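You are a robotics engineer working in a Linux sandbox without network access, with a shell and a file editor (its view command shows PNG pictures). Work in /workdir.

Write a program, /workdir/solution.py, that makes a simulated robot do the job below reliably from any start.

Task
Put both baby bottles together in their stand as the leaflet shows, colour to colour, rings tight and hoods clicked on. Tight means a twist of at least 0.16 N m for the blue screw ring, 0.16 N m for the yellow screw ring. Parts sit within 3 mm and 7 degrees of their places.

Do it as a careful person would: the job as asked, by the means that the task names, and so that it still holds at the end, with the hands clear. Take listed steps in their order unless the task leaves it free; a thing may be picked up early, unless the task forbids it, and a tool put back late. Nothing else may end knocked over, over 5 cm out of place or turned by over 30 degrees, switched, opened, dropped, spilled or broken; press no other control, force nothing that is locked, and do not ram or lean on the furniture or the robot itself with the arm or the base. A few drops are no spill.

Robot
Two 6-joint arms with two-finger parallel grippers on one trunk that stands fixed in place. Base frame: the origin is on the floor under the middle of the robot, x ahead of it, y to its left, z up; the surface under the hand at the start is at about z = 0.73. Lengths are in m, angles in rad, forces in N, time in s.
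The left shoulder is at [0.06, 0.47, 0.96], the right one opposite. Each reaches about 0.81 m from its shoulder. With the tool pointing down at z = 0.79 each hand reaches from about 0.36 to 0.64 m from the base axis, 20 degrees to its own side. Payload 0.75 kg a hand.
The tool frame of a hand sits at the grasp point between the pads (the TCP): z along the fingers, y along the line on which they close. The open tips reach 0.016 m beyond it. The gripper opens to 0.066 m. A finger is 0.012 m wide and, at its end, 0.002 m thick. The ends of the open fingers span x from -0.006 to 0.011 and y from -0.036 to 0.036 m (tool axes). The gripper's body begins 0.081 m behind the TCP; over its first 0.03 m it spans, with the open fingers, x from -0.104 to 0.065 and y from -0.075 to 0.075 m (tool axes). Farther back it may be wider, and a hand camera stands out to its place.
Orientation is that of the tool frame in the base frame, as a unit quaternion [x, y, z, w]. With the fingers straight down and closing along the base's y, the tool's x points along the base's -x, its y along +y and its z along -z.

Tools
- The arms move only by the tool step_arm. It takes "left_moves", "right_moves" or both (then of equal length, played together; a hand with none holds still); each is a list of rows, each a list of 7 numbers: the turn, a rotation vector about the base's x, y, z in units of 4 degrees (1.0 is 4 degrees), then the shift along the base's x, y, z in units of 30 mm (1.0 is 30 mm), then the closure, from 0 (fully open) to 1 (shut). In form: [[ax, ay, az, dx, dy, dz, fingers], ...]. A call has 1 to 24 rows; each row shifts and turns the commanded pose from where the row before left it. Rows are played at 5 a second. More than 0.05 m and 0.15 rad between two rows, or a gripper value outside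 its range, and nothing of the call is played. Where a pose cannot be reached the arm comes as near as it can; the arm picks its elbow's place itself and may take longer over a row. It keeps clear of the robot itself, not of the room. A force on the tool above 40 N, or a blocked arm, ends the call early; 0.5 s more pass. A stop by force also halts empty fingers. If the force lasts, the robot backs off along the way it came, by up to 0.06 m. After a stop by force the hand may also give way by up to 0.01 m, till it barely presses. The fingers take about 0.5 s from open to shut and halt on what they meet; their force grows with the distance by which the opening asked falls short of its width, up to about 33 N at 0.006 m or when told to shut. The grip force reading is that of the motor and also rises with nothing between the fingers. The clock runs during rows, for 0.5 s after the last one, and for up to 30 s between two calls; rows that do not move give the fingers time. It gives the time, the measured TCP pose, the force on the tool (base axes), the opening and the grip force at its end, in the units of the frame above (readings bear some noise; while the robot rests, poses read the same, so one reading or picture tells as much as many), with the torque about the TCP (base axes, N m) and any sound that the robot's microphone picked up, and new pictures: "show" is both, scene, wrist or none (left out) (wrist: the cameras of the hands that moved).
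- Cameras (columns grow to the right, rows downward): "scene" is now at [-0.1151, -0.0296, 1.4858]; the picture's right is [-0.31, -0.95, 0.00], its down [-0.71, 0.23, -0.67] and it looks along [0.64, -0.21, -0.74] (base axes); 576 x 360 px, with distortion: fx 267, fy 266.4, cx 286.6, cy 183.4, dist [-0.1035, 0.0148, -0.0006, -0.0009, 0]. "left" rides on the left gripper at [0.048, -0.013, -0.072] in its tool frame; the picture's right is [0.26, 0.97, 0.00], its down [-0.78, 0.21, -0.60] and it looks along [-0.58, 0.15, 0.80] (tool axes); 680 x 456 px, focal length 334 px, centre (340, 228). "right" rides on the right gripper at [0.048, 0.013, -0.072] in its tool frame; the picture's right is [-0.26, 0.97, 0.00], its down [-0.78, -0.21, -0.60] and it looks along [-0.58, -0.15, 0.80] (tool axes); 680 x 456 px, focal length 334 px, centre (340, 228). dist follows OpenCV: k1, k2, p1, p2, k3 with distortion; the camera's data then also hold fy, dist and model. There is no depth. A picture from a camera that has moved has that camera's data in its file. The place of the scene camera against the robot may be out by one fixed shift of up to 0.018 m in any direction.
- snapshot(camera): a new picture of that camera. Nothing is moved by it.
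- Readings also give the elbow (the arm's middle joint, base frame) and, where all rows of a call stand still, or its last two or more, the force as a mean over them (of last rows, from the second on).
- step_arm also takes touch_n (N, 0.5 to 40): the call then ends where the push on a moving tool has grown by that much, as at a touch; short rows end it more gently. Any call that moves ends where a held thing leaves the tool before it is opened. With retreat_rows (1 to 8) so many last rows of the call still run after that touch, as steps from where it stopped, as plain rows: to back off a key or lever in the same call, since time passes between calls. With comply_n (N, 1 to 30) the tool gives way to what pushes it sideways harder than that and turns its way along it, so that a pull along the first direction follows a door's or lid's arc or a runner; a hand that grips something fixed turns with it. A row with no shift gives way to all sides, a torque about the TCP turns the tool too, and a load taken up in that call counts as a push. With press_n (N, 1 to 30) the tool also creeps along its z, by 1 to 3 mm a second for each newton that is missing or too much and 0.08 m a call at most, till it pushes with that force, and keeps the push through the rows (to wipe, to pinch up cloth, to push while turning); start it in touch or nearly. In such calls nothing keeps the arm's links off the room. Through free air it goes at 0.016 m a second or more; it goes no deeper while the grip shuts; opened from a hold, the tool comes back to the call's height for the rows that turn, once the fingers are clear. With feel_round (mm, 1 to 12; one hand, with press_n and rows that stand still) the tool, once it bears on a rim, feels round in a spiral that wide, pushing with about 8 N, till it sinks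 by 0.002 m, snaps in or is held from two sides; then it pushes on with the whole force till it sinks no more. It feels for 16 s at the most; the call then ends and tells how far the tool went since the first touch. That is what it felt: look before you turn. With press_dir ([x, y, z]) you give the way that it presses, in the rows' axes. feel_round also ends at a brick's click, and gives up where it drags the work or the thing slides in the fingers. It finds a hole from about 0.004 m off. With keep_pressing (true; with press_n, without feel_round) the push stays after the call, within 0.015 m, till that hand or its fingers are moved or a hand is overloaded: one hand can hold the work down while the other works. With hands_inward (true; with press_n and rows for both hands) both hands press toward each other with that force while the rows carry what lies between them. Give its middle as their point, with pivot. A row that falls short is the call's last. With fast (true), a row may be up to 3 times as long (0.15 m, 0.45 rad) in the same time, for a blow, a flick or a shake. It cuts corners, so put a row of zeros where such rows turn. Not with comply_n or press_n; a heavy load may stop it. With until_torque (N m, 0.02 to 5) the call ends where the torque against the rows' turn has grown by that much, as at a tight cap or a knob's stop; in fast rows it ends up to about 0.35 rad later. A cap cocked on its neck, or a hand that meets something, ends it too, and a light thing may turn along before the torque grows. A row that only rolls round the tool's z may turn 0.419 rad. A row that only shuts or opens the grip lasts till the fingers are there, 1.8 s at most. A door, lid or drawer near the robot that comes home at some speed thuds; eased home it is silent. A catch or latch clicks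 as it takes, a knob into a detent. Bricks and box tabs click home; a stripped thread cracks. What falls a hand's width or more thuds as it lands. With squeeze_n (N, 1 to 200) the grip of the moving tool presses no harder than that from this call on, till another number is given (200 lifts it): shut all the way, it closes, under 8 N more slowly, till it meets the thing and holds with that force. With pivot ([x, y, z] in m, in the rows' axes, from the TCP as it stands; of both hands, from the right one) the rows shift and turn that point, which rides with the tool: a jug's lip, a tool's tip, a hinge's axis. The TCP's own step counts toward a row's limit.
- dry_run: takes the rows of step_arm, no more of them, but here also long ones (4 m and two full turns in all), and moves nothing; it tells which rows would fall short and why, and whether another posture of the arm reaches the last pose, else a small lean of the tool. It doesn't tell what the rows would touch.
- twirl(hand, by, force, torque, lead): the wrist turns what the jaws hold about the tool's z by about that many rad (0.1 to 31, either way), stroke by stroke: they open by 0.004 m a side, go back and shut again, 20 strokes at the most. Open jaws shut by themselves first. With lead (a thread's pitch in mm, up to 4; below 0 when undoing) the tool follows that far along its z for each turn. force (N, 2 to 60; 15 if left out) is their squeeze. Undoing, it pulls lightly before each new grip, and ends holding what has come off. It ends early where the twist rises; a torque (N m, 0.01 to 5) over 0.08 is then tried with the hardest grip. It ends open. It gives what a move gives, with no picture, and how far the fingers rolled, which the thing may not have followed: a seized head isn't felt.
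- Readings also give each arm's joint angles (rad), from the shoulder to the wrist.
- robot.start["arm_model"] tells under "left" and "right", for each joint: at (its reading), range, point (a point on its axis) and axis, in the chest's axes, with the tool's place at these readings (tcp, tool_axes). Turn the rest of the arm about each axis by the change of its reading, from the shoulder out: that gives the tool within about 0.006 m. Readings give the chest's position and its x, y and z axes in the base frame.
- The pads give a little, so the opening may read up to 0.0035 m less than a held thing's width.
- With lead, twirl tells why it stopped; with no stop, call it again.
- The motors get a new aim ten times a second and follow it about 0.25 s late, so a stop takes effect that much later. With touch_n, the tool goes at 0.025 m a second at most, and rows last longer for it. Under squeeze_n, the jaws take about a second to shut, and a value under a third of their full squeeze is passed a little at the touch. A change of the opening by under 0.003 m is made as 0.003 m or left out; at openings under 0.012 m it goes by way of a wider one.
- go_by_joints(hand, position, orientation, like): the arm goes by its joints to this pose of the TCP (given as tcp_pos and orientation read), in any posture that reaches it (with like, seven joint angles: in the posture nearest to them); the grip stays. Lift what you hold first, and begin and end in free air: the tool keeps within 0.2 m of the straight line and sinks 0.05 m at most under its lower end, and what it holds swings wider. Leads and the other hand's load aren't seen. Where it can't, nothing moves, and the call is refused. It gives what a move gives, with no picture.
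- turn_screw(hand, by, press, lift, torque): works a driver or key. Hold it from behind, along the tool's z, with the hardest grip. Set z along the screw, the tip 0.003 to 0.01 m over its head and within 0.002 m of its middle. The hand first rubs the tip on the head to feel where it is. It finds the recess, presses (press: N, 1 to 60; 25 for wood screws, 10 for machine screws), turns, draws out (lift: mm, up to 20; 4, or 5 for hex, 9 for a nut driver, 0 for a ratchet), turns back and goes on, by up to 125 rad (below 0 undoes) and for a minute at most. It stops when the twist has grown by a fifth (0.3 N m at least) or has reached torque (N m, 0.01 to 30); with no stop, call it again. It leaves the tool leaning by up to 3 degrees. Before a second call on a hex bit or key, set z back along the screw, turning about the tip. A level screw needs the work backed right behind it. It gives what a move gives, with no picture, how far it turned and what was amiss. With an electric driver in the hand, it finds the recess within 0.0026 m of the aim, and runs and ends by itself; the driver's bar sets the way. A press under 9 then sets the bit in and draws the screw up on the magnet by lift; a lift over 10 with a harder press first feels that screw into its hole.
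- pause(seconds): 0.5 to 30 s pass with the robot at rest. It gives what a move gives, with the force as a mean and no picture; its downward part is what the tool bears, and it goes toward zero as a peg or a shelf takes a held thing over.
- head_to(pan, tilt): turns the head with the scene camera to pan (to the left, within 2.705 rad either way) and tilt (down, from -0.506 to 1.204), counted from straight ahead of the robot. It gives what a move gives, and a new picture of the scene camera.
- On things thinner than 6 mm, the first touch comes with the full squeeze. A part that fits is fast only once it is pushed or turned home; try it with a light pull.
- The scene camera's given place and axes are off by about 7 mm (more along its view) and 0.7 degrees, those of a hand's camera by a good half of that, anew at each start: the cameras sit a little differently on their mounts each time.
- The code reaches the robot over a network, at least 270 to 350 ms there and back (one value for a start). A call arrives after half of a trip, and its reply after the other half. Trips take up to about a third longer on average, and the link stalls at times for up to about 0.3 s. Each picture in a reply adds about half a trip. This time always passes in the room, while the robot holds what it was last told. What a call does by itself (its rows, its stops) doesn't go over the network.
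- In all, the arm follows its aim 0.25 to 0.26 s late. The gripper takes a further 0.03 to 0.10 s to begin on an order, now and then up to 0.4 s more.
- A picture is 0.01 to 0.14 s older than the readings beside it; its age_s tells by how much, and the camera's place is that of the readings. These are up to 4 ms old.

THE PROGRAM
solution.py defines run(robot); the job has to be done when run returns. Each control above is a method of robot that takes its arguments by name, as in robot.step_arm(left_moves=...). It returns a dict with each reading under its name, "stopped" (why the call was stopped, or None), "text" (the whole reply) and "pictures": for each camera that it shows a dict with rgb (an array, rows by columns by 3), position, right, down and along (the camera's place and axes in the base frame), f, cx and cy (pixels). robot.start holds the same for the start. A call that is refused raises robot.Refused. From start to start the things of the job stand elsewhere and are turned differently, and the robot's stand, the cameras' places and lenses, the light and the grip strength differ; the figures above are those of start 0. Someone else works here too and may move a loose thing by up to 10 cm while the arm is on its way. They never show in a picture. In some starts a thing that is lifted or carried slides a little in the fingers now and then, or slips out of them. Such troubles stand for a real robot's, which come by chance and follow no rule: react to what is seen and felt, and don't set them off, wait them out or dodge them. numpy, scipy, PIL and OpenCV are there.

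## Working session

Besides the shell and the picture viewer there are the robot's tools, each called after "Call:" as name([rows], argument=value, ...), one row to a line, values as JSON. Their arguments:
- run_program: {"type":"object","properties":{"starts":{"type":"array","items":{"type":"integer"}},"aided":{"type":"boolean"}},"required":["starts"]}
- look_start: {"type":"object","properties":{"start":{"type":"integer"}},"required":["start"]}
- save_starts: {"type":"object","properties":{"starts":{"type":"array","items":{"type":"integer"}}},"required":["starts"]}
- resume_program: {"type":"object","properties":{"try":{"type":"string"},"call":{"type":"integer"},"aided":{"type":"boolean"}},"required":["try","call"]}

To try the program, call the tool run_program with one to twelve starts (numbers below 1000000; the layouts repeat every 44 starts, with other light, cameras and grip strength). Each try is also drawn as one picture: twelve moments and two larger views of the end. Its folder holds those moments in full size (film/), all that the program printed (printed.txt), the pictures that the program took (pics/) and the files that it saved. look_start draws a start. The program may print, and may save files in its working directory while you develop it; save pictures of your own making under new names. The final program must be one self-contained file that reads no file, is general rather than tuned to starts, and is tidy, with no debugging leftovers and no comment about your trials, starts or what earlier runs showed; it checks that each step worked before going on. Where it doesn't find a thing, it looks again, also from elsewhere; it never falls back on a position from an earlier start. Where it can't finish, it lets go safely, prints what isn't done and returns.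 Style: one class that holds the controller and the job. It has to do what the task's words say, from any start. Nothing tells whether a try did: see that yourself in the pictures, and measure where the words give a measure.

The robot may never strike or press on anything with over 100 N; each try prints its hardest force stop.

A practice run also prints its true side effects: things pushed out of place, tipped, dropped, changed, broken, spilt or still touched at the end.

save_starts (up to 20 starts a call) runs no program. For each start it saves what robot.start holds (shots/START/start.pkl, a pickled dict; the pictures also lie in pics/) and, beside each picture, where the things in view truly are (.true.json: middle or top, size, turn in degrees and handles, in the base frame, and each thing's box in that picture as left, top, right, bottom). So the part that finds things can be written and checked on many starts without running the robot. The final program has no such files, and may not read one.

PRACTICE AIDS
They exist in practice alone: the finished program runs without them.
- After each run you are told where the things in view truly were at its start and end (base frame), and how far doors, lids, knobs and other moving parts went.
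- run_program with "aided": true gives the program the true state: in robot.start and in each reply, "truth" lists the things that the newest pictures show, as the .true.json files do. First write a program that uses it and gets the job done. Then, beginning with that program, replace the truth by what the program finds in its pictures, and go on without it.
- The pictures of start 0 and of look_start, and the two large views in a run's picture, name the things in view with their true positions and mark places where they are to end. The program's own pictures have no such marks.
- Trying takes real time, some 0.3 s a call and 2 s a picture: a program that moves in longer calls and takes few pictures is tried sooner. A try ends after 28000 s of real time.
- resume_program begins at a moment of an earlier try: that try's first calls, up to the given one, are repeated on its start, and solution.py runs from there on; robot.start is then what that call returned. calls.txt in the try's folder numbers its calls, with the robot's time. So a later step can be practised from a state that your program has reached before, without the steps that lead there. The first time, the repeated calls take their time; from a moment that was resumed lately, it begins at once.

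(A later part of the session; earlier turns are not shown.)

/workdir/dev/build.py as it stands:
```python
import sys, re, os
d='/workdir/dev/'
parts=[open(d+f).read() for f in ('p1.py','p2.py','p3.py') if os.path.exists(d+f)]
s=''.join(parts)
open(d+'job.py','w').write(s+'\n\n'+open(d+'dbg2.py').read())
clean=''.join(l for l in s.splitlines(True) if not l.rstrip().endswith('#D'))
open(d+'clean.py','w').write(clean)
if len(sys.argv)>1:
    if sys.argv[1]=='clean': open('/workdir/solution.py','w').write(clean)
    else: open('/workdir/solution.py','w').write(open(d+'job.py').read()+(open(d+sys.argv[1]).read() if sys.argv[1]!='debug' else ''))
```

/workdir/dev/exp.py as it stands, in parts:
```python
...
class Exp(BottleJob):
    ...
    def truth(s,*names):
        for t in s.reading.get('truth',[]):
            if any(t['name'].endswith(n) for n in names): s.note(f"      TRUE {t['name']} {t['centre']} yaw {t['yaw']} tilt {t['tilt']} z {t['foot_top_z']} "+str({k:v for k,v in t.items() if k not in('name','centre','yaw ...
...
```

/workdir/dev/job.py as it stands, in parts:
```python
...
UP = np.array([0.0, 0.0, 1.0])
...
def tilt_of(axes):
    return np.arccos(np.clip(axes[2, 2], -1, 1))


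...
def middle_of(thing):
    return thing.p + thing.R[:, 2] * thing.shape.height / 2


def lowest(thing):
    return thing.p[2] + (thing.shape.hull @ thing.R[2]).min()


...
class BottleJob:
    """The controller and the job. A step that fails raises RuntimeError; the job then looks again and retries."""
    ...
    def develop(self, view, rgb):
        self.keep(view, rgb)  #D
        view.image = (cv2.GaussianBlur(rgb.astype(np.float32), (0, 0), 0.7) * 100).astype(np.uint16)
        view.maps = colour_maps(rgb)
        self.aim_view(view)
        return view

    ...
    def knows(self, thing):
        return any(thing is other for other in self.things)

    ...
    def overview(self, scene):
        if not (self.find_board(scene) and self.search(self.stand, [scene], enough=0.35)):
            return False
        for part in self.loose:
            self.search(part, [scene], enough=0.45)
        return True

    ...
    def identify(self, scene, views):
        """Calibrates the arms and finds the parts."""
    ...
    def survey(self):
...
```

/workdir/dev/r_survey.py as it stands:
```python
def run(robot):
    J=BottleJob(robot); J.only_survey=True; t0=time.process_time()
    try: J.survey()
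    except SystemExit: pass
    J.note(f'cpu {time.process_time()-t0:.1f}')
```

```bash
cd /workdir; ls runs | tail -20; ls runs/031*; cat dev/exp.py | head -250; cat tmp/lay.py; cat tmp/s4.py
```

```text
014_start13
015_start13
016_start13
017_start13
018_start13
019_start13
020_start13
021_start13
022_start13
023_start13
024_start13
025_start13
026_start13
027_start13
028_start13
029_start13
030_start13
031_start0
031_start41
031_start5
runs/031_start0:
calls.txt
film
film.png
notes.txt
pics
printed.txt
solution.py
survey.pkl

runs/031_start41:
calls.txt
film
film.png
notes.txt
pics
printed.txt
solution.py
survey.pkl

runs/031_start5:
calls.txt
film
film.png
notes.txt
pics
printed.txt
solution.py
survey.pkl
from core import *
import pickle, time
np.set_printoptions(linewidth=200,suppress=True)
def A(*x): return np.array(x,float)
class Exp(BottleJob):
    def load(s,f):
        d=pickle.load(open(f,'rb'))
        for h in SHOULDER: s.arms[h].calibration=d[h]
        s.things=d['things']
        for h in SHOULDER:
            if h+'_arm' in d: s.arms[h]=d[h+'_arm']
        s.views=[]
    def follow(s,h,*a,**kw):
        ok=super().follow(h,*a,**kw); s.__dict__.setdefault('log',[]).append((h,ok,s.arms[h].aim,{k:v for k,v in s.reading.items() if k not in('pictures',)})); return ok
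    def dump(s,f):
        pickle.dump({h:a.calibration for h,a in s.arms.items()}|{h+'_arm':a for h,a in s.arms.items()}|{'things':s.things},open(f,'wb'))
    def get(s,name,near=None):
        c=[t for t in s.things if t.name==name]
        return c[0] if near is None else min(c,key=lambda t:np.linalg.norm(t.p[:2]-near))
    def say(s,h,tag=''):
        r=s.reading; p,R=s.tool(h)
        extra=[l for l in r['text'].split('\n') if l and not l.startswith(('left_','right_','chest','head','t:','pictures','truth')) and 'joints allow' not in l]
        s.note(f"{tag} t={r['t']} {h} p{np.round(p*1000,1)} z{np.round(R[:,2],3)} q5 {s.joints(h)[5]:.2f} F{r[h+'_ft_force']} T{r[h+'_ft_torque']} w{r[h+'_gripper_width']} gf{r[h+'_finger_force']} {extra}")
    def truth(s,*names):
        for t in s.reading.get('truth',[]):
            if any(t['name'].endswith(n) for n in names): s.note(f"      TRUE {t['name']} {t['centre']} yaw {t['yaw']} tilt {t['tilt']} z {t['foot_top_z']} "+str({k:v for k,v in t.items() if k not in('name','centre','yaw','tilt','foot_top_z','box','size')}))
    def radial(s,h,p): return np.arctan2(p[1]-SHOULDER[h][1],p[0]-SHOULDER[h][0])
    def goj(s,h,p,R,**kw):
        ok=s.follow(h,s.sweep(h,s.joints_for(h,np.array(p),R)),**kw); assert ok,s.reading['text']
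    def gbj(s,h,p,R):
        q=s.joints_for(h,np.array(p),R)-SAG; p,R=forward(h,q); sg=-1 if h=='left' else 1
        s.reading=s.robot.go_by_joints(hand=h,position=p.tolist(),orientation=Rotation.from_matrix(R).as_quat().tolist(),like=[float(x) for x in (sg*q[0],q[1],0,q[2],sg*q[3],q[4],sg*q[5])])
        s.arms[h].aim=(p,R)
    def gol(s,h,p,R,step=0.03,**kw):
        return s.follow(h,s.line(h,np.array(p),R,step),**kw)
    def look(s,h,tag=''):
        v=s.view(h); v.tag=tag; v.truth=s.reading.get('truth'); v.width=s.reading.get(h+'_gripper_width')
        s.views.append(v); return v
    def pick(J,h,t,dz,force,clear,R=None):
        R=tool_axes(J.radial(h,t.p),0) if R is None else R
        up=t.p+UP*(t.shape.height+0.025)
        J.goj(h,[*up[:2],0.97],R); J.gol(h,up,R); J.say(h,'above')
        v=J.look(h,'above'); set_prior(t,[.01,.01,.0005],.003); old=t.p.copy(); J.note(f'fit {J.fit([v],[t])} {np.round((t.p-old)*1000,1)}')
        J.settle(h,t.p+UP*(t.shape.height+0.02),R)
        J.gol(h,t.p+UP*dz,R,0.004); J.say(h,'down'); J.look(h,'at')
        J.grip(h,1.0,squeeze_n=force); J.say(h,'grip'); J.look(h,'grip')
        p,Rt=J.tool(h); rel=(Rt.T@(t.p-p),Rt.T@t.R)
        J.gol(h,A(*p[:2],clear+dz),R,0.02); J.say(h,'lift')
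        return rel
    def inhand(J,h,t,rel,tilt=.02):
        v=J.look(h,'held'); p,Rt=J.tool(h,v.q); t.p,t.R=p+Rt@rel[0],Rt@rel[1]
        set_prior(t,.002,tilt); q=J.fit([v],[t],spans=(16,10,7,4,3,2,2))
        new=(Rt.T@(t.p-p),Rt.T@t.R); J.note(f'held {q} {np.round(rel[0]*1000,1)} -> {np.round(new[0]*1000,1)} axis {np.round(rel[1][:,2],3)} -> {np.round(new[1][:,2],3)} doubt {np.round(t.doubt*1000,1)}')
        return new
    def save(s):
        pickle.dump([SimpleNamespace(**{k:x for k,x in vars(v).items() if k not in('image','maps','tone')}) for v in s.views],open('views.pkl','wb'))
        s.dump('state.pkl'); pickle.dump(getattr(s,'log',[]),open('log.pkl','wb'))
def revive(v):
    v.image=cv2.GaussianBlur(v.rgb.astype(np.float32),(0,0),0.7); v.maps,v.tone=colour_maps(v.rgb); return v
def tr(J,h='left',names=('yellow baby bottle','yellow screw ring','bottle stand'),keep=False):
    J.look(h); s=''
    if not keep: J.views.pop()
    for t in J.reading['truth']:
        if t['name'] in names: s+=f"  {t['name'][-6:]} {t['centre']} y{t['yaw']} t{t['tilt']} z{t['foot_top_z']}"
    J.note('        '+s)
import json, glob, pickle, numpy as np
def truth(i):
    out={}
    for c in ['scene','left','right']:
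        for t in json.load(open(f'shots/{i}/pics/000_{c}.true.json'))['things']:
            key=(t['name'],tuple(t['centre']))
            out[key]=t
    return list(out.values())
if __name__=='__main__':
  for i in range(48):
    ts=truth(i)
    d=pickle.load(open(f'shots/{i}/start.pkl','rb'))
    s=''
    for t in sorted(ts,key=lambda t:t['name']):
        n=''.join(w[0] for w in t['name'].split())
        s+=f"{n}({t['centre'][0]:.2f},{t['centre'][1]:.2f}"+(f",z{t['foot_top_z'][0]}" if n in('gdb',) else '')+(f",{t['yaw']:.0f}" if n in ('bs','bl') else '')+(' T%d'%t['tilt'] if t['tilt'] and n!='bl' else '')+") "
    print(i,s)
import sys; sys.path.insert(0,'dev')
from exp import *; from dbg import draw; from mont import mont
V=[revive(v) for v in pickle.load(open(f'runs/{sys.argv[1]}/views.pkl','rb')) if hasattr(v,'things')]
V=eval('V['+sys.argv[2]+']')
mont([draw(v,v.things,1,1.0) for v in V],cols=2 if len(V)<5 else 3,scale=1.0 if len(V)>4 else 1.3,labels=[v.tag for v in V])
```

View /workdir/start0/pics/000_scene.png

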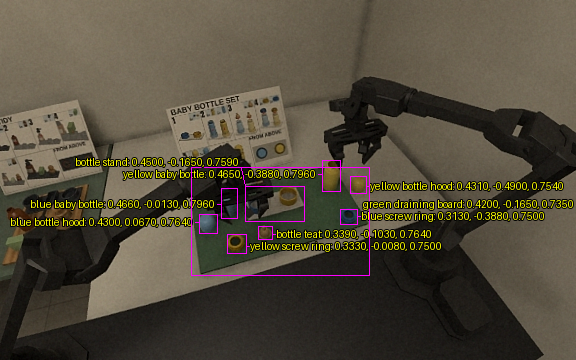

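```bash
cd /workdir; cat dev/dbg.py; cat > tmp/id.py <<'EOF'
import sys; sys.path.insert(0,'dev'); sys.path.insert(0,'tmp')
from job import *
import pickle, time
from lay import truth
def revive(J,v):
    rgb=cv2.imdecode(v.png,cv2.IMREAD_COLOR); v.error=np.zeros(6)
    return J.develop(v,rgb)
def load(run):
    start=int(run.split('start')[1])
    robot=SimpleNamespace(start=pickle.load(open(f'shots/{start}/start.pkl','rb')) if start<60 else pickle.load(open(f'shots/0/start.pkl','rb')))
    J=BottleJob(robot); J.note=lambda t: print(t) if VERB else None; J.keep=lambda *a:None
    scene,views=pickle.load(open(f'runs/{run}/survey.pkl','rb'))
    scene=revive(J,scene); views=[revive(J,v) for v in views]
    return J,scene,views
NAME={'bottle':'baby bottle','ring':'screw ring','hood':'bottle hood','teat':'bottle teat','stand':'bottle stand','board':'draining board'}
def compare(J,ts):
    out=[]
    for t in J.things:
        c=[x for x in ts if x['name'].endswith(NAME[t.kind]) and (t.kind in('teat','stand','board') or x['name'].startswith(t.colour))]
        m=middle_of(t) if t.kind!='stand' else t.p+UP*0.019
        x=min(c,key=lambda x:np.linalg.norm(np.array(x['centre'])-m))
        out.append(f"  {t.name:14s} {np.round(m,3)} err {np.round((m-x['centre'])*1000,1)} tilt {np.degrees(tilt_of(t.R)):.1f} true {x['tilt']} low {lowest(t) if t.shape.round else 0:.4f}")
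    return out
VERB=True
if __name__=='__main__':
    VERB=len(sys.argv)<3
    J,scene,views=load(sys.argv[1])
    t0=time.process_time(); print(J.overview(scene), time.process_time()-t0)
    print(J.identify(scene,views), time.process_time()-t0)
    ts=[x for v in [scene]+views for x in v.truth]
    print('\n'.join(compare(J,ts))); print('missing',[p.name for p in J.loose if not J.knows(p)])
    for h in J.arms: print(h,np.round(J.arms[h].calibration,4))
    print(scene.error)
EOF
python3 dev/build.py; python3 tmp/id.py 031_start0
```

```text
from core import *
import pickle
np.set_printoptions(linewidth=200,suppress=True)
def draw(v,things,s=1,gain=1.4):
    im=np.clip(cv2.resize(v.rgb[...,::-1],None,fx=s,fy=s,interpolation=cv2.INTER_CUBIC)*gain,0,255).astype(np.uint8)
    for t in things:
        l=outline(v,t,things)
        for p,k in zip((l.pixels+.5)*s-.5,l.silhouette): cv2.circle(im,tuple(np.round(p*8).astype(int)),6,(0,0,255) if k else (255,0,255),-1,shift=3)
    return im
def from_truth(truth):
    out=[]
    for t in truth:
        n=t['name'].split(); c=t['centre']
        if n[-1]=='leaflet': continue
        out.append(make_thing(n[-1],{'teat':'tan','stand':'white'}.get(n[-1],n[0]),[c[0],c[1],t['foot_top_z'][0]]))
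    return out
      guess white stand 0.83 [ 0.452 -0.164  0.74 ] 0.00
      guess blue bottle 0.90 [ 0.468 -0.012  0.74 ] 0.00
      guess yellow bottle 0.85 [ 0.47  -0.387  0.74 ] 0.00
      guess tan teat 0.78 [ 0.553 -0.145  0.74 ] 0.00
      guess tan teat 0.72 [ 0.34  -0.102  0.74 ] 0.00
      guess blue ring 0.86 [ 0.317 -0.389  0.74 ] 0.00
      guess yellow ring 0.93 [ 0.333 -0.008  0.74 ] 0.00
      guess blue hood 0.92 [0.428 0.068 0.74 ] 0.00
      guess yellow hood 0.97 [ 0.437 -0.49   0.73 ] 0.00
True 5.915669261000001
calibrate green board 0.97 white stand 0.94 blue bottle 0.91 yellow bottle 0.92 tan teat 0.91 tan teat 0.90 blue ring 0.92 yellow ring 0.93 blue hood 0.97 yellow hood 0.95
calibrate green board 0.97 white stand 0.94 blue bottle 0.91 yellow bottle 0.92 tan teat 0.91 tan teat 0.90 blue ring 0.92 yellow ring 0.93 blue hood 0.97 yellow hood 0.95
True 13.996715453999999
  green board    [ 0.424 -0.165  0.734] err [ 3.7 -0.4 -0.9] tilt 0.1 true 0 low 0.0000
  white stand    [ 0.454 -0.165  0.758] err [ 3.5 -0.2 -0.6] tilt 0.1 true 0 low 0.0000
  blue bottle    [ 0.47  -0.013  0.796] err [ 3.9 -0.4  0. ] tilt 0.1 true 0 low 0.7400
  yellow bottle  [ 0.468 -0.389  0.796] err [ 3.1 -0.7  0.4] tilt 0.1 true 0 low 0.7403
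  tan teat       [ 0.555 -0.147  0.765] err [ 3.7 -0.4  1.4] tilt 0.0 true 0 low 0.7406
  tan teat       [ 0.343 -0.103  0.765] err [3.7 0.1 1.4] tilt 0.1 true 0 low 0.7407
  blue ring      [ 0.316 -0.388  0.75 ] err [ 3.1 -0.1  0.2] tilt 0.0 true 0 low 0.7397
  yellow ring    [ 0.337 -0.008  0.751] err [ 3.9 -0.1  0.6] tilt 0.0 true 0 low 0.7401
  blue hood      [0.434 0.067 0.764] err [ 4.2 -0.1  0.4] tilt 0.0 true 0 low 0.7404
  yellow hood    [ 0.434 -0.491  0.754] err [ 2.7 -0.6 -0.2] tilt 4.4 true 0 low 0.7278
missing []
left [-0.0121 -0.004  -0.0031  0.0318 -0.0523  0.048  -0.0018 -0.0027  0.0032 -0.0112 -0.0038  0.0014 -0.0065 -0.0007 -0.0007]
right [ 0.0012  0.0036 -0.0121 -0.0116  0.0334 -0.0002  0.0008  0.0001 -0.0014  0.0005  0.0009  0.      0.006   0.001  -0.0011]
[ 0.00054122 -0.00230636  0.00088055  0.0089053  -0.00315873 -0.00972488]
```

```bash
cd /workdir; python3 tmp/id.py 031_start5; python3 tmp/id.py 031_start41
```

```text
      guess white stand 0.80 [ 0.443 -0.022  0.74 ] 0.00
      guess blue bottle 0.85 [0.543 0.047 0.74 ] 0.00
      guess yellow bottle 0.91 [ 0.331 -0.098  0.74 ] 0.00
      guess tan teat 0.90 [0.346 0.032 0.74 ] 0.00
      guess tan teat 0.55 [ 0.36  -0.316  0.73 ] 0.00
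      guess tan teat 0.52 [ 0.353 -0.312  0.74 ] 0.00
      guess blue ring 0.90 [ 0.398 -0.213  0.74 ] 0.00
      guess yellow ring 0.88 [0.322 0.204 0.74 ] 0.00
      guess blue hood 0.99 [0.47  0.154 0.74 ] 0.00
      guess yellow hood 0.96 [ 0.494 -0.287  0.74 ] 0.00
True 5.773568073
calibrate green board 0.97 white stand 0.95 blue bottle 0.93 yellow bottle 0.91 tan teat 0.89 tan teat 0.85 blue ring 0.91 yellow ring 0.85 blue hood 0.98 yellow hood 0.99
calibrate green board 0.97 white stand 0.95 blue bottle 0.93 yellow bottle 0.91 tan teat 0.89 tan teat 0.91 blue ring 0.91 yellow ring 0.85 blue hood 0.98 yellow hood 0.99
True 13.523767727000001
  green board    [ 0.421 -0.017  0.734] err [ 1.5 -2.1 -1. ] tilt 0.1 true 0 low 0.0000
  white stand    [ 0.451 -0.017  0.758] err [ 1.2 -1.8 -0.9] tilt 0.2 true 0 low 0.0000
  blue bottle    [0.551 0.051 0.796] err [ 1.4 -2.1 -0.1] tilt 0.1 true 0 low 0.7399
  yellow bottle  [ 0.336 -0.094  0.796] err [ 1.3 -1.8  0.2] tilt 0.1 true 0 low 0.7402
  tan teat       [0.353 0.037 0.765] err [ 1.4 -1.7  1.2] tilt 0.0 true 0 low 0.7405
  tan teat       [ 0.361 -0.315  0.759] err [ 0.5 -1.6 -0.1] tilt 23.6 true 23 low 0.7294
  blue ring      [ 0.403 -0.211  0.75 ] err [ 1.1 -1.7  0.5] tilt 0.0 true 0 low 0.7400
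  yellow ring    [0.332 0.213 0.751] err [ 1.7 -1.9  0.7] tilt 0.0 true 0 low 0.7402
  blue hood      [0.483 0.161 0.764] err [ 1.6 -1.9  0.4] tilt 0.0 true 0 low 0.7404
  yellow hood    [ 0.5   -0.286  0.764] err [ 1.  -1.9 -0.5] tilt 0.0 true 0 low 0.7395
missing []
left [-0.009   0.0002 -0.0013  0.0216  0.0031  0.0343  0.0009  0.0023 -0.0001  0.0089 -0.0078  0.0003  0.0024 -0.0022  0.0001]
right [ 0.0194 -0.0021  0.0019 -0.0682 -0.0256 -0.0482 -0.0014  0.0021 -0.0031  0.0015  0.0068 -0.0013 -0.0038  0.0016 -0.001 ]
[-0.00315622 -0.00046972  0.00816656  0.01106654 -0.00504898 -0.00556748]
      guess white stand 0.77 [ 0.45  -0.118  0.74 ] 0.00
      guess blue bottle 0.82 [ 0.554 -0.071  0.74 ] 0.00
      guess yellow bottle 0.87 [ 0.529 -0.298  0.74 ] 0.00
      guess tan teat 0.91 [ 0.355 -0.203  0.74 ] 0.00
      guess tan teat 0.59 [ 0.607 -0.157  0.73 ] 0.00
      guess tan teat 0.60 [ 0.607 -0.158  0.73 ] 0.00
      guess blue ring 0.90 [ 0.313 -0.305  0.74 ] 0.00
      guess yellow ring 0.85 [0.325 0.008 0.74 ] 0.00
      guess blue hood 0.91 [0.382 0.105 0.74 ] 0.00
      guess yellow hood 1.00 [ 0.42  -0.306  0.74 ] 0.00
True 4.910742723
calibrate green board 0.98 white stand 0.96 blue bottle 0.94 yellow bottle 0.94 tan teat 0.94 tan teat 0.46 blue ring 0.93 yellow ring 0.92 blue hood 0.95 yellow hood 0.98
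calibrate green board 0.98 white stand 0.96 blue bottle 0.94 yellow bottle 0.94 tan teat 0.94 tan teat 0.47 blue ring 0.93 yellow ring 0.92 blue hood 0.95 yellow hood 0.98
True 12.808811672000001
  green board    [ 0.424 -0.116  0.734] err [ 3.9 -1.  -1.2] tilt 0.1 true 0 low 0.0000
  white stand    [ 0.454 -0.116  0.758] err [ 3.5 -1.  -0.8] tilt 0.1 true 0 low 0.0000
  blue bottle    [ 0.555 -0.069  0.796] err [ 3.7 -1.4  0.1] tilt 0.1 true 0 low 0.7401
  yellow bottle  [ 0.534 -0.295  0.797] err [ 3.  -1.4  0.6] tilt 0.1 true 0 low 0.7405
  tan teat       [ 0.359 -0.202  0.765] err [ 3.4 -0.8  0.8] tilt 0.0 true 0 low 0.7401
  tan teat       [ 0.599 -0.154  0.763] err [-16.3  -2.5  19. ] tilt 27.8 true 111 low 0.7333
  blue ring      [ 0.319 -0.304  0.75 ] err [ 3.2 -0.7 -0. ] tilt 0.0 true 0 low 0.7395
  yellow ring    [0.329 0.009 0.75 ] err [ 4.1 -0.6  0.1] tilt 0.0 true 0 low 0.7395
  blue hood      [0.385 0.105 0.764] err [ 4.4 -0.7 -0.4] tilt 0.0 true 0 low 0.7396
  yellow hood    [ 0.426 -0.304  0.764] err [ 3.2 -1.  -0.1] tilt 0.0 true 0 low 0.7399
missing []
left [-0.     -0.0042  0.005  -0.0133 -0.0611  0.0468  0.0005  0.003  -0.0034 -0.0043  0.0058  0.0004 -0.0051  0.0016  0.0001]
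right [-0.0139 -0.0037  0.0012  0.036  -0.0001  0.0004  0.0021 -0.0018 -0.003  -0.0024 -0.003   0.0004  0.0024 -0.002  -0.    ]
[ 0.00584684  0.00235446 -0.0030038  -0.00434616  0.00014998  0.00392721]
```

```bash
cd /workdir; for r in 027 028 029 030; do echo "=== $r"; sed -n '/^def run/,$p' runs/${r}_start13/solution.py | cut -c1-260; done
```

```text
=== 027
def run(robot):
    J=Exp(robot); J.load('/workdir/runs/025_start13/state.pkl')
    for h in SHOULDER: J.arms[h].aim=forward(h,J.joints(h)-SAG)
    try: go(J)
    finally: J.save()
def go(J):
    h='right'; p,R=J.tool(h)
    c=A(.3955,-.123,.869); hd=J.radial(h,c)
    J.gol(h,p+UP*.06,R); J.gol(h,c+UP*.06,tool_axes(hd,0))
    RL=tool_axes(-1.0,1.48); g=A(c[0],c[1],.82)
    J.gbj('left',g-RL[:,2]*.08+UP*.08,RL); J.settle('left',g-RL[:,2]*.06,RL); J.gol('left',g+RL[:,2]*.006,RL,.004); J.say('left','at')
    J.grip('left',1,squeeze_n=200); J.say('left','holds')
    r=J.get('yellow ring'); r.p=A(c[0],c[1],.8495); J.things=[r]
    Q=lambda a: J.joints_for(h,c,tool_axes(hd+a,0))
    def info():
        J.look('left'); J.views.pop(); T={t['name']:t for t in J.reading['truth']}
        if 'yellow screw ring' not in T: J.look(h); J.views.pop(); T={t['name']:t for t in J.reading['truth']}
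        a,b=T['yellow screw ring'],T['yellow baby bottle']
        return f"rel {(a['yaw']-b['yaw'])%360:.0f} b {b['yaw']} z {a['centre'][2]}"
    for stroke in range(4):
        J.gol(h,c+UP*.03,tool_axes(hd+.5,0)); v=J.look(h); set_prior(r,[.006,.006,.001],.02); q=J.fit([v],[r],spans=(24,16,10,7,4,3,2)); c[:2]=r.p[:2]; J.note(f'fit {q} {r.p}')
        J.settle(h,c,tool_axes(hd+.5,0)); J.grip(h,1,squeeze_n=200); a=.5
        while a>-.5:
            st=.1 if abs(J.reading['right_ft_torque'][2])<.2 else .03
            a-=st; J.follow(h,[Q(a)],press=2); t=J.reading['text']; T=J.reading['right_ft_torque'][2]; i=info()
            J.note(f'{a:.2f} T {T} {J.reading["right_ft_torque"][2]} w {J.reading["right_gripper_width"]} {i} '+' '.join(l for l in t.split('\n') if 'sound' in l or 'crack' in l))
            if 'crack' in t: return
        J.grip(h,0)
=== 028
def run(robot):
    J=Exp(robot); J.load('/workdir/runs/025_start13/state.pkl')
    for h in SHOULDER: J.arms[h].aim=forward(h,J.joints(h)-SAG)
    try: go(J)
    finally: J.save()
def go(J):
    h='right'; p,R=J.tool(h)
    c=A(.3955,-.123,.8815); hd=J.radial(h,c)
    J.gol(h,p+UP*.04,R); J.gol(h,c+UP*.04,tool_axes(hd+1,0))
    Q=lambda a: J.joints_for(h,c,tool_axes(hd+a,0))
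    def info():
        J.look('left'); J.views.pop(); T={t['name']:t for t in J.reading['truth']}
        if 'yellow screw ring' not in T: J.look(h); J.views.pop(); T={t['name']:t for t in J.reading['truth']}
        a,b=T['yellow screw ring'],T['yellow baby bottle']
        return f"rel {(a['yaw']-b['yaw'])%360:.0f} b {b['yaw']} {a['centre']} t{a['tilt']}"
    J.settle(h,c,tool_axes(hd+1,0)); J.look(h,'open')
    for stroke,press in enumerate((28,28,33)):
        if stroke:
            J.follow(h,[Q(x) for x in np.linspace(-1,1,16)]); m=J.trim(h,c,tool_axes(hd+1,0)); J.follow(h,[Q(1)]); J.note(f'miss {np.round(m*1000,1)}')
        J.grip(h,1,squeeze_n=200); J.say(h,'grip'); J.look(h,'grip')
        J.follow(h,[Q(1)]*4,press=np.array([1,2,3,4])/4*press); J.say(h,'press'); J.look(h,'press')
        for a in np.arange(.8,-1.01,-.2):
            ok=J.follow(h,[Q(a+.1),Q(a)],press=press); r=J.reading; p,R=J.tool(h); T=r['right_ft_torque']; F=r['right_ft_force']; w=r['right_gripper_width']
            J.note(f'{a:.2f} p{np.round(p*1000,1)} F {F} T {T} w {w} {info()} {r["stopped"]}')
            if not ok: return
        J.look(h,'end')
        J.follow(h,[Q(-1)]*3,press=np.array([2,1,0])/3*press); J.grip(h,0)
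=== 029
def run(robot):
    J=Exp(robot); J.load('/workdir/tmp/cal_012_start13.pkl')
    try: go(J)
    finally: J.save()
def go(J):
    J.goj('right',[.30,-.45,1.05],tool_axes(0,0))
    def series(h,t,poses,tag):
        c=t.p+UP*t.shape.height/2
        for hd,lean,d in poses:
            R=tool_axes(hd,lean); p=c-R[:,2]*d
            q=J.joints_for(h,p,R); J.note(f'{tag} {hd} {lean} {np.round(q,2)}')
            p0,R0=J.tool(h)
            if p0[2]<.9: J.gol(h,A(*p0[:2],.93),R0)
            J.gbj(h,A(*p[:2],.95),R); J.gol(h,p,R,rest=2); J.look(h,tag)
        p0,R0=J.tool(h); J.gol(h,A(*p0[:2],.97),R0)
    series('left',J.get('blue hood'),[(-.7,0,.055),(-.1,.4,.055),(0,.75,.055),(0,1.0,.055),(-1.57,1.0,.055),(-1.57,.6,.055),(-2.2,.3,.055)],'blue hood')
    series('left',J.get('tan teat',A(.3,-.07)),[(-1.1,0,.055),(-1.57,.4,.05),(-1.57,.7,.05),(-1.4,.9,.05),(-.6,.5,.05),(-2.2,.3,.05)],'tan teat')
    J.gbj('left',[.30,.40,1.05],tool_axes(0,0))
    series('right',J.get('yellow ring'),[(.9,0,.04),(1.57,.4,.04),(1.3,.7,.05),(1.2,.9,.05),(.2,.3,.04),(2.2,.3,.04)],'yellow ring')
=== 030
def run(robot):
    J=Exp(robot); J.load('/workdir/runs/028_start13/state.pkl')
    try: go(J)
    finally: J.save()
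def go(J):
    h='right'; p,R=J.tool(h)
    c=A(.393,-.126,.748); hd=J.radial(h,c); R=tool_axes(hd,0)
    b=make_thing('bottle','yellow',c); b.pieces+=[(SHAPES['teat'],'tan',UP*.106),(SHAPES['ring'],'yellow',UP*.1)]
    t=make_thing('hood','yellow',J.get('yellow hood').p,about_z(hd))
    J.things=[b,t]
    J.gol(h,p+UP*.07,J.tool(h)[1]); J.gol(h,c+UP*.19,R); v=J.look(h,'tight')
    def top(): return b.p+b.R[:,2]*.114
    set_prior(b,[.003,.003,.0005],.02); J.note(f'{J.fit([v],[b],spans=(16,10,7,4,3,2,2))} {np.round(top()*1000,1)} {np.round(b.R[:,2],3)} {np.round(b.doubt*1000,1)}'); J.truth('yellow screw ring')
    J.gol('left',J.tool('left')[0]+UP*.0,J.tool('left')[1])
    rel=J.pick(h,t,0.024,15,0.93)
    def both(tag,rel,target=True):
        v=J.look(h,tag); p,Rt=J.tool(h,v.q); t.p,t.R=p+Rt@rel[0],Rt@rel[1]
        set_prior(t,[.003,.0004,.003],[.01,.08]); set_prior(b,[.001,.001,.0005],.02)
        q=J.fit([v],[t,b] if target else [t],spans=(16,10,7,4,3,2,2)); new=(Rt.T@(t.p-p),Rt.T@t.R)
        J.note(f'{tag} {np.round(q,2)} rel {np.round(new[0]*1000,1)} axis {np.round(new[1][:,2],3)} doubt {np.round(t.doubt*1000,1)} hood {np.round(t.p*1000,1)} top {np.round(top()*1000,1)} {np.round(b.R[:,2],3)}'); J.truth('yellow bottle hood','yellow screw r
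        v.things=pickle.loads(pickle.dumps(J.things)); return new
    J.note(f'rel {np.round(rel[0]*1000,1)} {np.round(rel[1],2)}')
    rel=both('lifted',rel,False)
    gap=.05
    def pose(g):
        Rt=turn_between(R@rel[1][:,2],UP)@R; return top()+UP*g-Rt@rel[0],Rt
    J.goj(h,*pose(gap+.025)); rel=both('high',rel)
    J.settle(h,*pose(gap),rel[0]); rel=both('over',rel)
    J.gol(h,*pose(.03),.004); rel=both('near',rel)
    J.settle(h,*pose(.012),rel[0],within=.0004); rel=both('close',rel); J.look('left','close')
    for d in np.arange(.010,-0.031,-0.003):
        J.follow(h,[J.joints_for(h,*pose(d+.0015)),J.joints_for(h,*pose(d))]); J.say(h,f'lower {d:.3f} {(J.tool(h)[0][2]-pose(0)[0][2])*1000:.1f}')
        if J.reading[h+'_ft_force'][2]>25 or 'click' in J.reading['text']: break
    both('seated',rel); J.look('left','seated')
    J.gol(h,*J.tool(h),.005); J.grip(h,0); J.gol(h,*pose(.07),.015); J.look(h,'done'); J.look('left','done'); J.truth('yellow bottle hood','yellow screw ring')
```

```bash
cd /workdir; cut -c1-230 runs/029_start13/notes.txt | head -70; echo; tail -c 1500 runs/031_start0/calls.txt
```

```text
blue hood -0.7 0 [-0.77  0.49  1.71  0.01  0.9  -0.1 ]
blue hood -0.1 0.4 [-0.94  0.36  2.04  0.6   0.51 -1.34]
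blue hood 0 0.75 [-1.14  0.43  2.17  1.37  0.64 -2.34]
blue hood 0 1.0 [-1.26  0.56  2.21 -1.5  -0.97  0.41]
blue hood -1.57 1.0 [-0.28  0.57  2.18  1.58 -0.98 -0.5 ]
blue hood -1.57 0.6 [-0.47  0.4   2.1  -1.03  0.59  1.93]
blue hood -2.2 0.3 [-0.6   0.51  1.74 -0.36  0.91  1.8 ]
tan teat -1.1 0 [-1.16  1.11  0.53  0.01  1.47 -0.09]
tan teat -1.57 0.4 [-1.09  0.74  1.35 -0.27  0.68  0.64]
tan teat -1.57 0.7 [-1.02  0.66  1.65 -1.04  0.36  1.43]
tan teat -1.4 0.9 [-1.05  0.65  1.86  0.91 -0.4  -0.67]
tan teat -0.6 0.5 [-1.29  0.73  1.41  0.52  0.63 -1.06]
tan teat -2.2 0.3 [-1.05  0.92  0.96 -0.29  1.12  1.23]
yellow ring 0.9 0 [ 0.99  0.39  2.02 -0.05  0.69  0.07]
yellow ring 1.57 0.4 [ 0.81  0.3   2.32  0.82  0.32 -1.58]
yellow ring 1.3 0.7 [ 0.76  0.29  2.58 -0.86 -0.52  0.3 ]
yellow ring 1.2 0.9 [ 0.75  0.44  2.7  -0.51 -0.93 -0.  ]
yellow ring 0.2 0.3 [ 1.15  0.32  2.21 -0.59  0.45  1.39]
yellow ring 2.2 0.3 [ 0.8   0.38  2.1   0.44  0.64 -1.81]

1 5.5 s step_arm
2 8.4 s step_arm
3 10.9 s step_arm
4 12.4 s head_to
5 21.5 s step_arm
6 22.5 s step_arm
7 26.0 s step_arm
8 27.1 s step_arm
9 33.0 s step_arm
10 34.1 s step_arm
11 35.2 s step_arm
12 41.0 s step_arm
13 42.1 s step_arm
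14 43.1 s step_arm
15 45.6 s step_arm
16 46.7 s step_arm
17 49.9 s step_arm
18 51.0 s step_arm
19 53.3 s step_arm
20 54.5 s step_arm
21 57.2 s step_arm
22 58.4 s step_arm
23 60.6 s step_arm
24 61.8 s step_arm
25 66.2 s step_arm
26 70.8 s step_arm
27 71.9 s step_arm
28 77.8 s step_arm
29 80.3 s step_arm
30 81.4 s step_arm
31 87.4 s step_arm
32 89.7 s step_arm
33 90.8 s step_arm
34 94.7 s step_arm
35 96.2 s step_arm
36 102.1 s step_arm
37 103.2 s step_arm
38 109.3 s step_arm
39 111.0 s step_arm
40 112.2 s step_arm
41 117.8 s step_arm
42 118.9 s step_arm
43 124.0 s step_arm
44 125.1 s step_arm
45 127.6 s step_arm
46 128.7 s step_arm
```

```bash
cd /workdir; cut -c1-200 runs/028_start13/notes.txt; cut -c1-220 runs/030_start13/notes.txt | grep -v TRUE | tail -30; cat runs/030_start13/printed.txt | tail -20
```

```text
   settle 0 miss [ 1.9 -3.5 -1.9] 0.007
   settle 1 miss [ 0.5 -0.6 -1. ] 0.007
   settle 2 miss [ 0.2  0.1 -0. ] 0.005
grip t=407.1 right p[ 395.3 -123.6  880.8] z[-0.     0.003 -1.   ] q5 -1.00 F[-0.2, 0.5, 4.0] T[0.0, 0.11, -0.05] w0.0461 gf32.9 []
press t=410.1 right p[ 395.1 -124.3  878.1] z[-0.002  0.004 -1.   ] q5 -1.00 F[3.2, 2.5, 29.0] T[0.01, 0.05, -0.04] w0.0461 gf32.6 []
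0.80 p[ 395.2 -125.   878. ] F [-0.5, -1.0, 28.6] T [0.2, -0.28, 0.04] w 0.0461 rel 167 b -100.0 [0.399, -0.125, 0.859] t1 None
0.60 p[ 395.  -125.2  877.9] F [1.4, 2.2, 29.9] T [0.05, -0.22, 0.09] w 0.0461 rel 156 b -100.0 [0.4, -0.126, 0.859] t1 None
0.40 p[ 394.8 -125.2  877.7] F [3.1, 3.6, 31.2] T [-0.15, 0.01, 0.11] w 0.0461 rel 145 b -100.0 [0.4, -0.126, 0.859] t0 None
0.20 p[ 394.5 -125.3  877.6] F [3.4, 3.2, 31.9] T [-0.18, 0.01, 0.11] w 0.0461 rel 134 b -101.0 [0.4, -0.126, 0.859] t0 None
0.00 p[ 394.  -125.3  877.5] F [0.1, -0.5, 29.9] T [0.01, -0.14, 0.1] w 0.0461 rel 123 b -101.0 [0.399, -0.126, 0.859] t1 None
-0.20 p[ 393.9 -125.1  877.4] F [0.1, 1.9, 28.5] T [-0.22, -0.03, 0.09] w 0.0461 rel 112 b -101.0 [0.4, -0.126, 0.859] t0 None
-0.40 p[ 393.7 -124.3  877.4] F [1.0, 0.9, 32.8] T [-0.23, 0.11, 0.1] w 0.0461 rel 101 b -102.0 [0.399, -0.126, 0.859] t0 None
-0.60 p[ 393.2 -124.   877.2] F [0.7, -1.2, 34.0] T [0.02, 0.14, 0.09] w 0.0461 rel 90 b -102.0 [0.399, -0.126, 0.859] t0 None
-0.80 p[ 393.2 -123.7  877.1] F [0.5, 0.5, 29.3] T [0.29, 0.17, 0.08] w 0.0461 rel 78 b -102.0 [0.399, -0.126, 0.859] t0 None
-1.00 p[ 393.3 -123.1  876.9] F [-1.0, -0.1, 29.6] T [0.42, 0.05, 0.13] w 0.0461 rel 68 b -103.0 [0.399, -0.126, 0.859] t0 None
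miss [0.8 2.1 4.4]
grip t=448.6 right p[ 395.  -125.1  880.6] z[-0.009 -0.008 -1.   ] q5 -1.00 F[-3.2, -4.5, 0.2] T[0.1, -0.08, 0.01] w0.0461 gf33.0 []
press t=451.7 right p[ 395.4 -124.7  877.5] z[-0.009 -0.005 -1.   ] q5 -1.00 F[3.2, 3.0, 28.1] T[0.11, -0.05, -0.07] w0.0461 gf32.8 []
0.80 p[ 395.1 -124.9  877.3] F [-0.6, 0.3, 24.8] T [0.19, -0.32, 0.14] w 0.0461 rel 57 b -103.0 [0.399, -0.126, 0.859] t0 None
0.60 p[ 394.6 -124.9  877.2] F [-1.6, -2.2, 25.0] T [0.17, -0.32, 0.13] w 0.0461 rel 45 b -103.0 [0.399, -0.126, 0.859] t0 None
0.40 p[ 394.2 -124.9  877. ] F [2.1, -1.0, 28.4] T [0.05, -0.18, 0.03] w 0.0461 rel 35 b -104.0 [0.399, -0.126, 0.858] t0 None
0.20 p[ 394.1 -124.7  876.8] F [4.2, 4.5, 28.9] T [-0.15, 0.07, 0.12] w 0.0461 rel 24 b -104.0 [0.399, -0.126, 0.858] t0 None
0.00 p[ 393.8 -124.7  876.7] F [1.5, 0.6, 27.2] T [-0.13, 0.1, 0.19] w 0.0461 rel 13 b -105.0 [0.399, -0.126, 0.858] t0 None
-0.20 p[ 393.6 -124.6  876.5] F [3.5, 1.8, 27.5] T [-0.11, 0.1, 0.22] w 0.0461 rel 2 b -105.0 [0.399, -0.126, 0.858] t0 None
-0.40 p[ 393.4 -124.8  876.5] F [3.6, 1.8, 26.1] T [0.02, 0.24, 0.32] w 0.0461 rel 359 b -113.0 [0.398, -0.126, 0.858] t0 None
-0.60 p[ 392.9 -124.2  876.5] F [-0.5, -1.9, 24.1] T [0.52, 0.14, 0.37] w 0.0461 rel 359 b -125.0 [0.398, -0.126, 0.858] t0 None
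-0.80 p[ 392.6 -123.6  876.4] F [0.9, 0.0, 25.2] T [0.5, 0.2, 0.33] w 0.0461 rel 359 b -137.0 [0.398, -0.126, 0.858] t0 None
-1.00 p[ 392.6 -123.1  876.4] F [0.6, -1.4, 25.2] T [0.66, 0.0, 0.38] w 0.0461 rel 359 b -148.0 [0.398, -0.125, 0.858] t0 None
miss [-0.6  0.7  2.7]
grip t=490.2 right p[ 395.5 -124.4  878.9] z[-0.007 -0.012 -1.   ] q5 -1.00 F[1.2, 1.7, -0.5] T[-0.01, 0.12, 0.02] w0.0464 gf32.9 []
press t=493.2 right p[ 394.3 -124.6  877.2] z[-0.016 -0.01  -1.   ] q5 -1.00 F[0.3, 0.1, 26.2] T[0.27, -0.38, -0.02] w0.0464 gf32.7 []
0.80 p[ 393.9 -124.3  876.9] F [3.8, 3.5, 31.9] T [0.14, -0.28, 0.25] w 0.0464 rel 0 b -159.0 [0.398, -0.126, 0.858] t0 None
0.60 p[ 393.4 -124.8  876.9] F [5.9, 4.9, 31.1] T [-0.07, -0.15, 0.29] w 0.0464 rel 0 b -170.0 [0.398, -0.127, 0.858] t0 None
0.40 p[ 393.6 -125.   876.6] F [6.4, 5.4, 30.6] T [-0.12, -0.04, 0.28] w 0.0464 rel 359 b 179.0 [0.398, -0.127, 0.858] t0 None
0.20 p[ 393.9 -125.   876.3] F [9.0, 7.0, 31.6] T [-0.21, 0.01, 0.29] w 0.0461 rel 359 b 168.0 [0.398, -0.127, 0.858] t0 None
0.00 p[ 393.4 -125.2  876.3] F [4.5, 2.3, 28.9] T [-0.09, -0.13, 0.33] w 0.0461 rel 0 b 156.0 [0.398, -0.127, 0.858] t0 None
-0.20 p[ 393.1 -124.9  876.5] F [4.8, 4.5, 29.2] T [-0.05, 0.26, 0.32] w 0.0461 rel 359 b 145.0 [0.397, -0.127, 0.858] t0 None
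-0.40 p[ 392.5 -125.2  876.4] F [-0.5, -2.0, 26.8] T [0.29, 0.07, 0.33] w 0.0461 rel 359 b 134.0 [0.397, -0.127, 0.858] t0 None
-0.60 p[ 391.9 -124.9  876.3] F [1.4, 0.0, 26.5] T [0.26, 0.24, 0.29] w 0.0461 rel 359 b 122.0 [0.396, -0.127, 0.858] t0 None
-0.80 p[ 391.6 -124.1  876.5] F [1.4, -0.3, 29.3] T [0.7, 0.14, 0.42] w 0.0461 rel 359 b 111.0 [0.396, -0.126, 0.858] t1 None
-1.00 p[ 391.5 -123.6  876.7] F [2.0, -0.6, 28.2] T [0.74, 0.01, 0.4] w 0.0461 rel 359 b 100.0 [0.396, -0.126, 0.858] t1 None
grip t=551.2 right p[ 380.4 -343.9  762.2] z[ 0.003 -0.001 -1.   ] q5 -0.00 F[-0.5, 0.4, 1.2] T[-0.05, 0.11, -0.05] w0.05 gf12.4 []
lift t=555.6 right p[ 373.2 -346.3  944.6] z[-0.018 -0.008 -1.   ] q5 -0.01 F[0.2, 1.6, -2.1] T[0.03, 0.0, 0.02] w0.0497 gf15.5 []
rel [-2.3  0.7 21.9] [[-0.92  0.4  -0.  ]
 [ 0.4   0.92 -0.  ]
 [-0.   -0.   -1.  ]]
lifted [0.2] rel [-3.4  1.  22.3] axis [-0.012  0.001 -1.   ] doubt [ 0.5  0.3  0.4  8.6 20.4  1. ] hood [ 375.6 -344.4  922.7] top [ 391.8 -126.8  863.1] [ 0.018 -0.004  1.   ]
high [0.32 0.76] rel [-3.3  0.3 24.3] axis [ 0.016 -0.017 -1.   ] doubt [ 0.3  0.3  0.4  8.7 13.7  1. ] hood [ 387.2 -133.4  932.4] top [ 390.6 -126.6  863.1] [ 0.018 -0.005  1.   ]
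   settle 0 miss [3.1 0.5 0. ] 0.003
   settle 1 miss [-0.1 -0.1 -0.4] 0.004
over [0.43 0.77] rel [-3.6 -0.1 25.2] axis [ 0.009 -0.023 -1.   ] doubt [ 0.3  0.3  0.4  8.5 12.9  1. ] hood [ 391.2 -126.6  912.2] top [ 390.7 -126.6  863. ] [ 0.02  -0.007  1.   ]
near [0.52 0.68] rel [-2.6 -0.4 22.6] axis [-0.018 -0.005 -1.   ] doubt [ 0.3  0.3  0.3  7.8 11.3  1. ] hood [ 391.7 -129.5  894.6] top [ 391.  -126.8  863. ] [ 0.02  -0.007  1.   ]
   settle 0 miss [-0.5 -0.4  0.4] 0.007
   settle 1 miss [1.2 0.6 0. ] 0.005
   settle 2 miss [ 0.   0.4 -0.5] 0.008
close [0.55 0.7 ] rel [-2.6 -0.3 22.5] axis [-0.01  -0.003 -1.   ] doubt [ 0.3  0.3  0.3  7.2 10.4  1. ] hood [ 390.9 -127.3  875.5] top [ 391.9 -126.7  863.1] [ 0.028 -0.001  1.   ]
lower 0.010 9.2 t=588.0 right p[ 388.5 -129.5  894.8] z[ 0.019  0.004 -1.   ] q5 0.01 F[-1.8, -1.4, 1.5] T[-0.01, 0.01, -0.07] w0.0526 gf17.4 []
lower 0.007 6.9 t=589.3 right p[ 389.3 -128.6  892.5] z[ 0.02   0.007 -1.   ] q5 0.01 F[-1.5, 0.2, 1.8] T[-0.04, 0.05, -0.07] w0.0526 gf17.7 []
lower 0.004 4.2 t=590.6 right p[ 389.5 -128.6  889.8] z[ 0.022  0.008 -1.   ] q5 0.01 F[0.5, 0.3, 1.5] T[-0.03, 0.06, -0.1] w0.0526 gf17.9 []
lower 0.001 0.8 t=591.8 right p[ 389.6 -129.   886.4] z[ 0.02   0.009 -1.   ] q5 0.01 F[0.6, 2.4, 3.9] T[-0.04, 0.07, -0.07] w0.0526 gf17.4 []
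lower -0.002 0.4 t=593.1 right p[ 390.  -128.7  886. ] z[ 0.023  0.01  -1.   ] q5 0.01 F[-0.7, 1.4, 4.6] T[-0.07, 0.13, -0.03] w0.0526 gf17.0 []
lower -0.005 -0.3 t=594.4 right p[ 389.7 -128.6  885.3] z[ 0.023  0.01  -1.   ] q5 0.01 F[-2.7, -2.1, 6.8] T[0.03, 0.03, -0.08] w0.0526 gf16.4 []
lower -0.008 -0.5 t=595.7 right p[ 390.  -128.2  885.1] z[ 0.024  0.013 -1.   ] q5 0.01 F[-1.5, -0.5, 9.7] T[-0.07, 0.15, -0.05] w0.0526 gf17.3 []
lower -0.011 -0.5 t=597.0 right p[ 391.8 -127.   885.1] z[ 0.028  0.019 -0.999] q5 0.00 F[-1.6, -1.4, 13.2] T[-0.13, 0.16, -0.07] w0.0526 gf17.4 []
lower -0.014 -1.8 t=598.8 right p[ 392.5 -126.5  883.8] z[ 0.035  0.024 -0.999] q5 0.00 F[-1.5, -1.1, 13.4] T[-0.07, 0.09, -0.09] w0.0526 gf15.9 []
lower -0.017 -2.3 t=600.1 right p[ 392.8 -126.4  883.3] z[ 0.035  0.024 -0.999] q5 0.00 F[-1.1, -0.7, 15.9] T[-0.16, 0.16, -0.11] w0.0526 gf15.3 []
lower -0.020 -6.2 t=601.3 right p[ 392.7 -126.1  879.4] z[ 0.035  0.024 -0.999] q5 0.00 F[-2.2, -1.4, 16.3] T[-0.2, 0.14, -0.13] w0.0526 gf15.9 ['heard: snap']
lower -0.023 -6.2 t=602.6 right p[ 393.1 -125.7  879.4] z[ 0.036  0.026 -0.999] q5 0.00 F[-3.5, -1.3, 19.6] T[-0.21, 0.21, -0.06] w0.0526 gf15.8 []
lower -0.026 -8.4 t=603.9 right p[ 393.3 -125.5  877.2] z[ 0.039  0.032 -0.999] q5 0.00 F[-2.4, -1.2, 19.7] T[-0.13, 0.33, -0.06] w0.0526 gf16.4 []
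lower -0.029 -8.6 t=605.1 right p[ 393.5 -125.2  877. ] z[ 0.041  0.032 -0.999] q5 0.00 F[-3.4, -2.4, 24.3] T[-0.22, 0.34, -0.04] w0.0526 gf16.4 []
seated [0.28 0.31] rel [-1.3 -1.  15.9] axis [-0.061  0.02  -0.998] doubt [ 0.3  0.3  0.3  7.7 11.7  1. ] hood [ 395.9 -124.4  861.2] top [ 390.8 -127.6  863.1] [ 0.028 -0.006  1.   ]
```

```bash
cd /workdir; ls runs/031_start0/pics | head -12; du -sh runs runs/031_start0; df -h /workdir | tail -1; cat runs/031_start0/printed.txt | head; python3 - <<'EOF'
import pickle,sys
sys.path.insert(0,'dev')
from job import *
s,v=pickle.load(open('runs/031_start0/survey.pkl','rb'))
print(s.truth[:3])
EOF
```

```text
000_left.json
000_left.png
000_right.json
000_right.png
000_scene.json
000_scene.png
006_scene.json
006_scene.png
009_right.json
009_right.png
011_right.json
011_right.png
714M	runs
/dev/vda        252G  2.4G   79G   3% /
[{'name': 'blue baby bottle', 'centre': [0.466, -0.013, 0.796], 'size': [0.054, 0.054, 0.112], 'yaw': -61.0, 'tilt': 0, 'foot_top_z': [0.74, 0.852]}, {'name': 'bottle teat', 'centre': [0.339, -0.103, 0.764], 'size': [0.043, 0.043, 0.049], 'yaw': 94.0, 'tilt': 0, 'foot_top_z': [0.74, 0.789]}, {'name': 'yellow baby bottle', 'centre': [0.465, -0.388, 0.796], 'size': [0.054, 0.054, 0.112], 'yaw': 48.0, 'tilt': 0, 'foot_top_z': [0.74, 0.852]}]
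```

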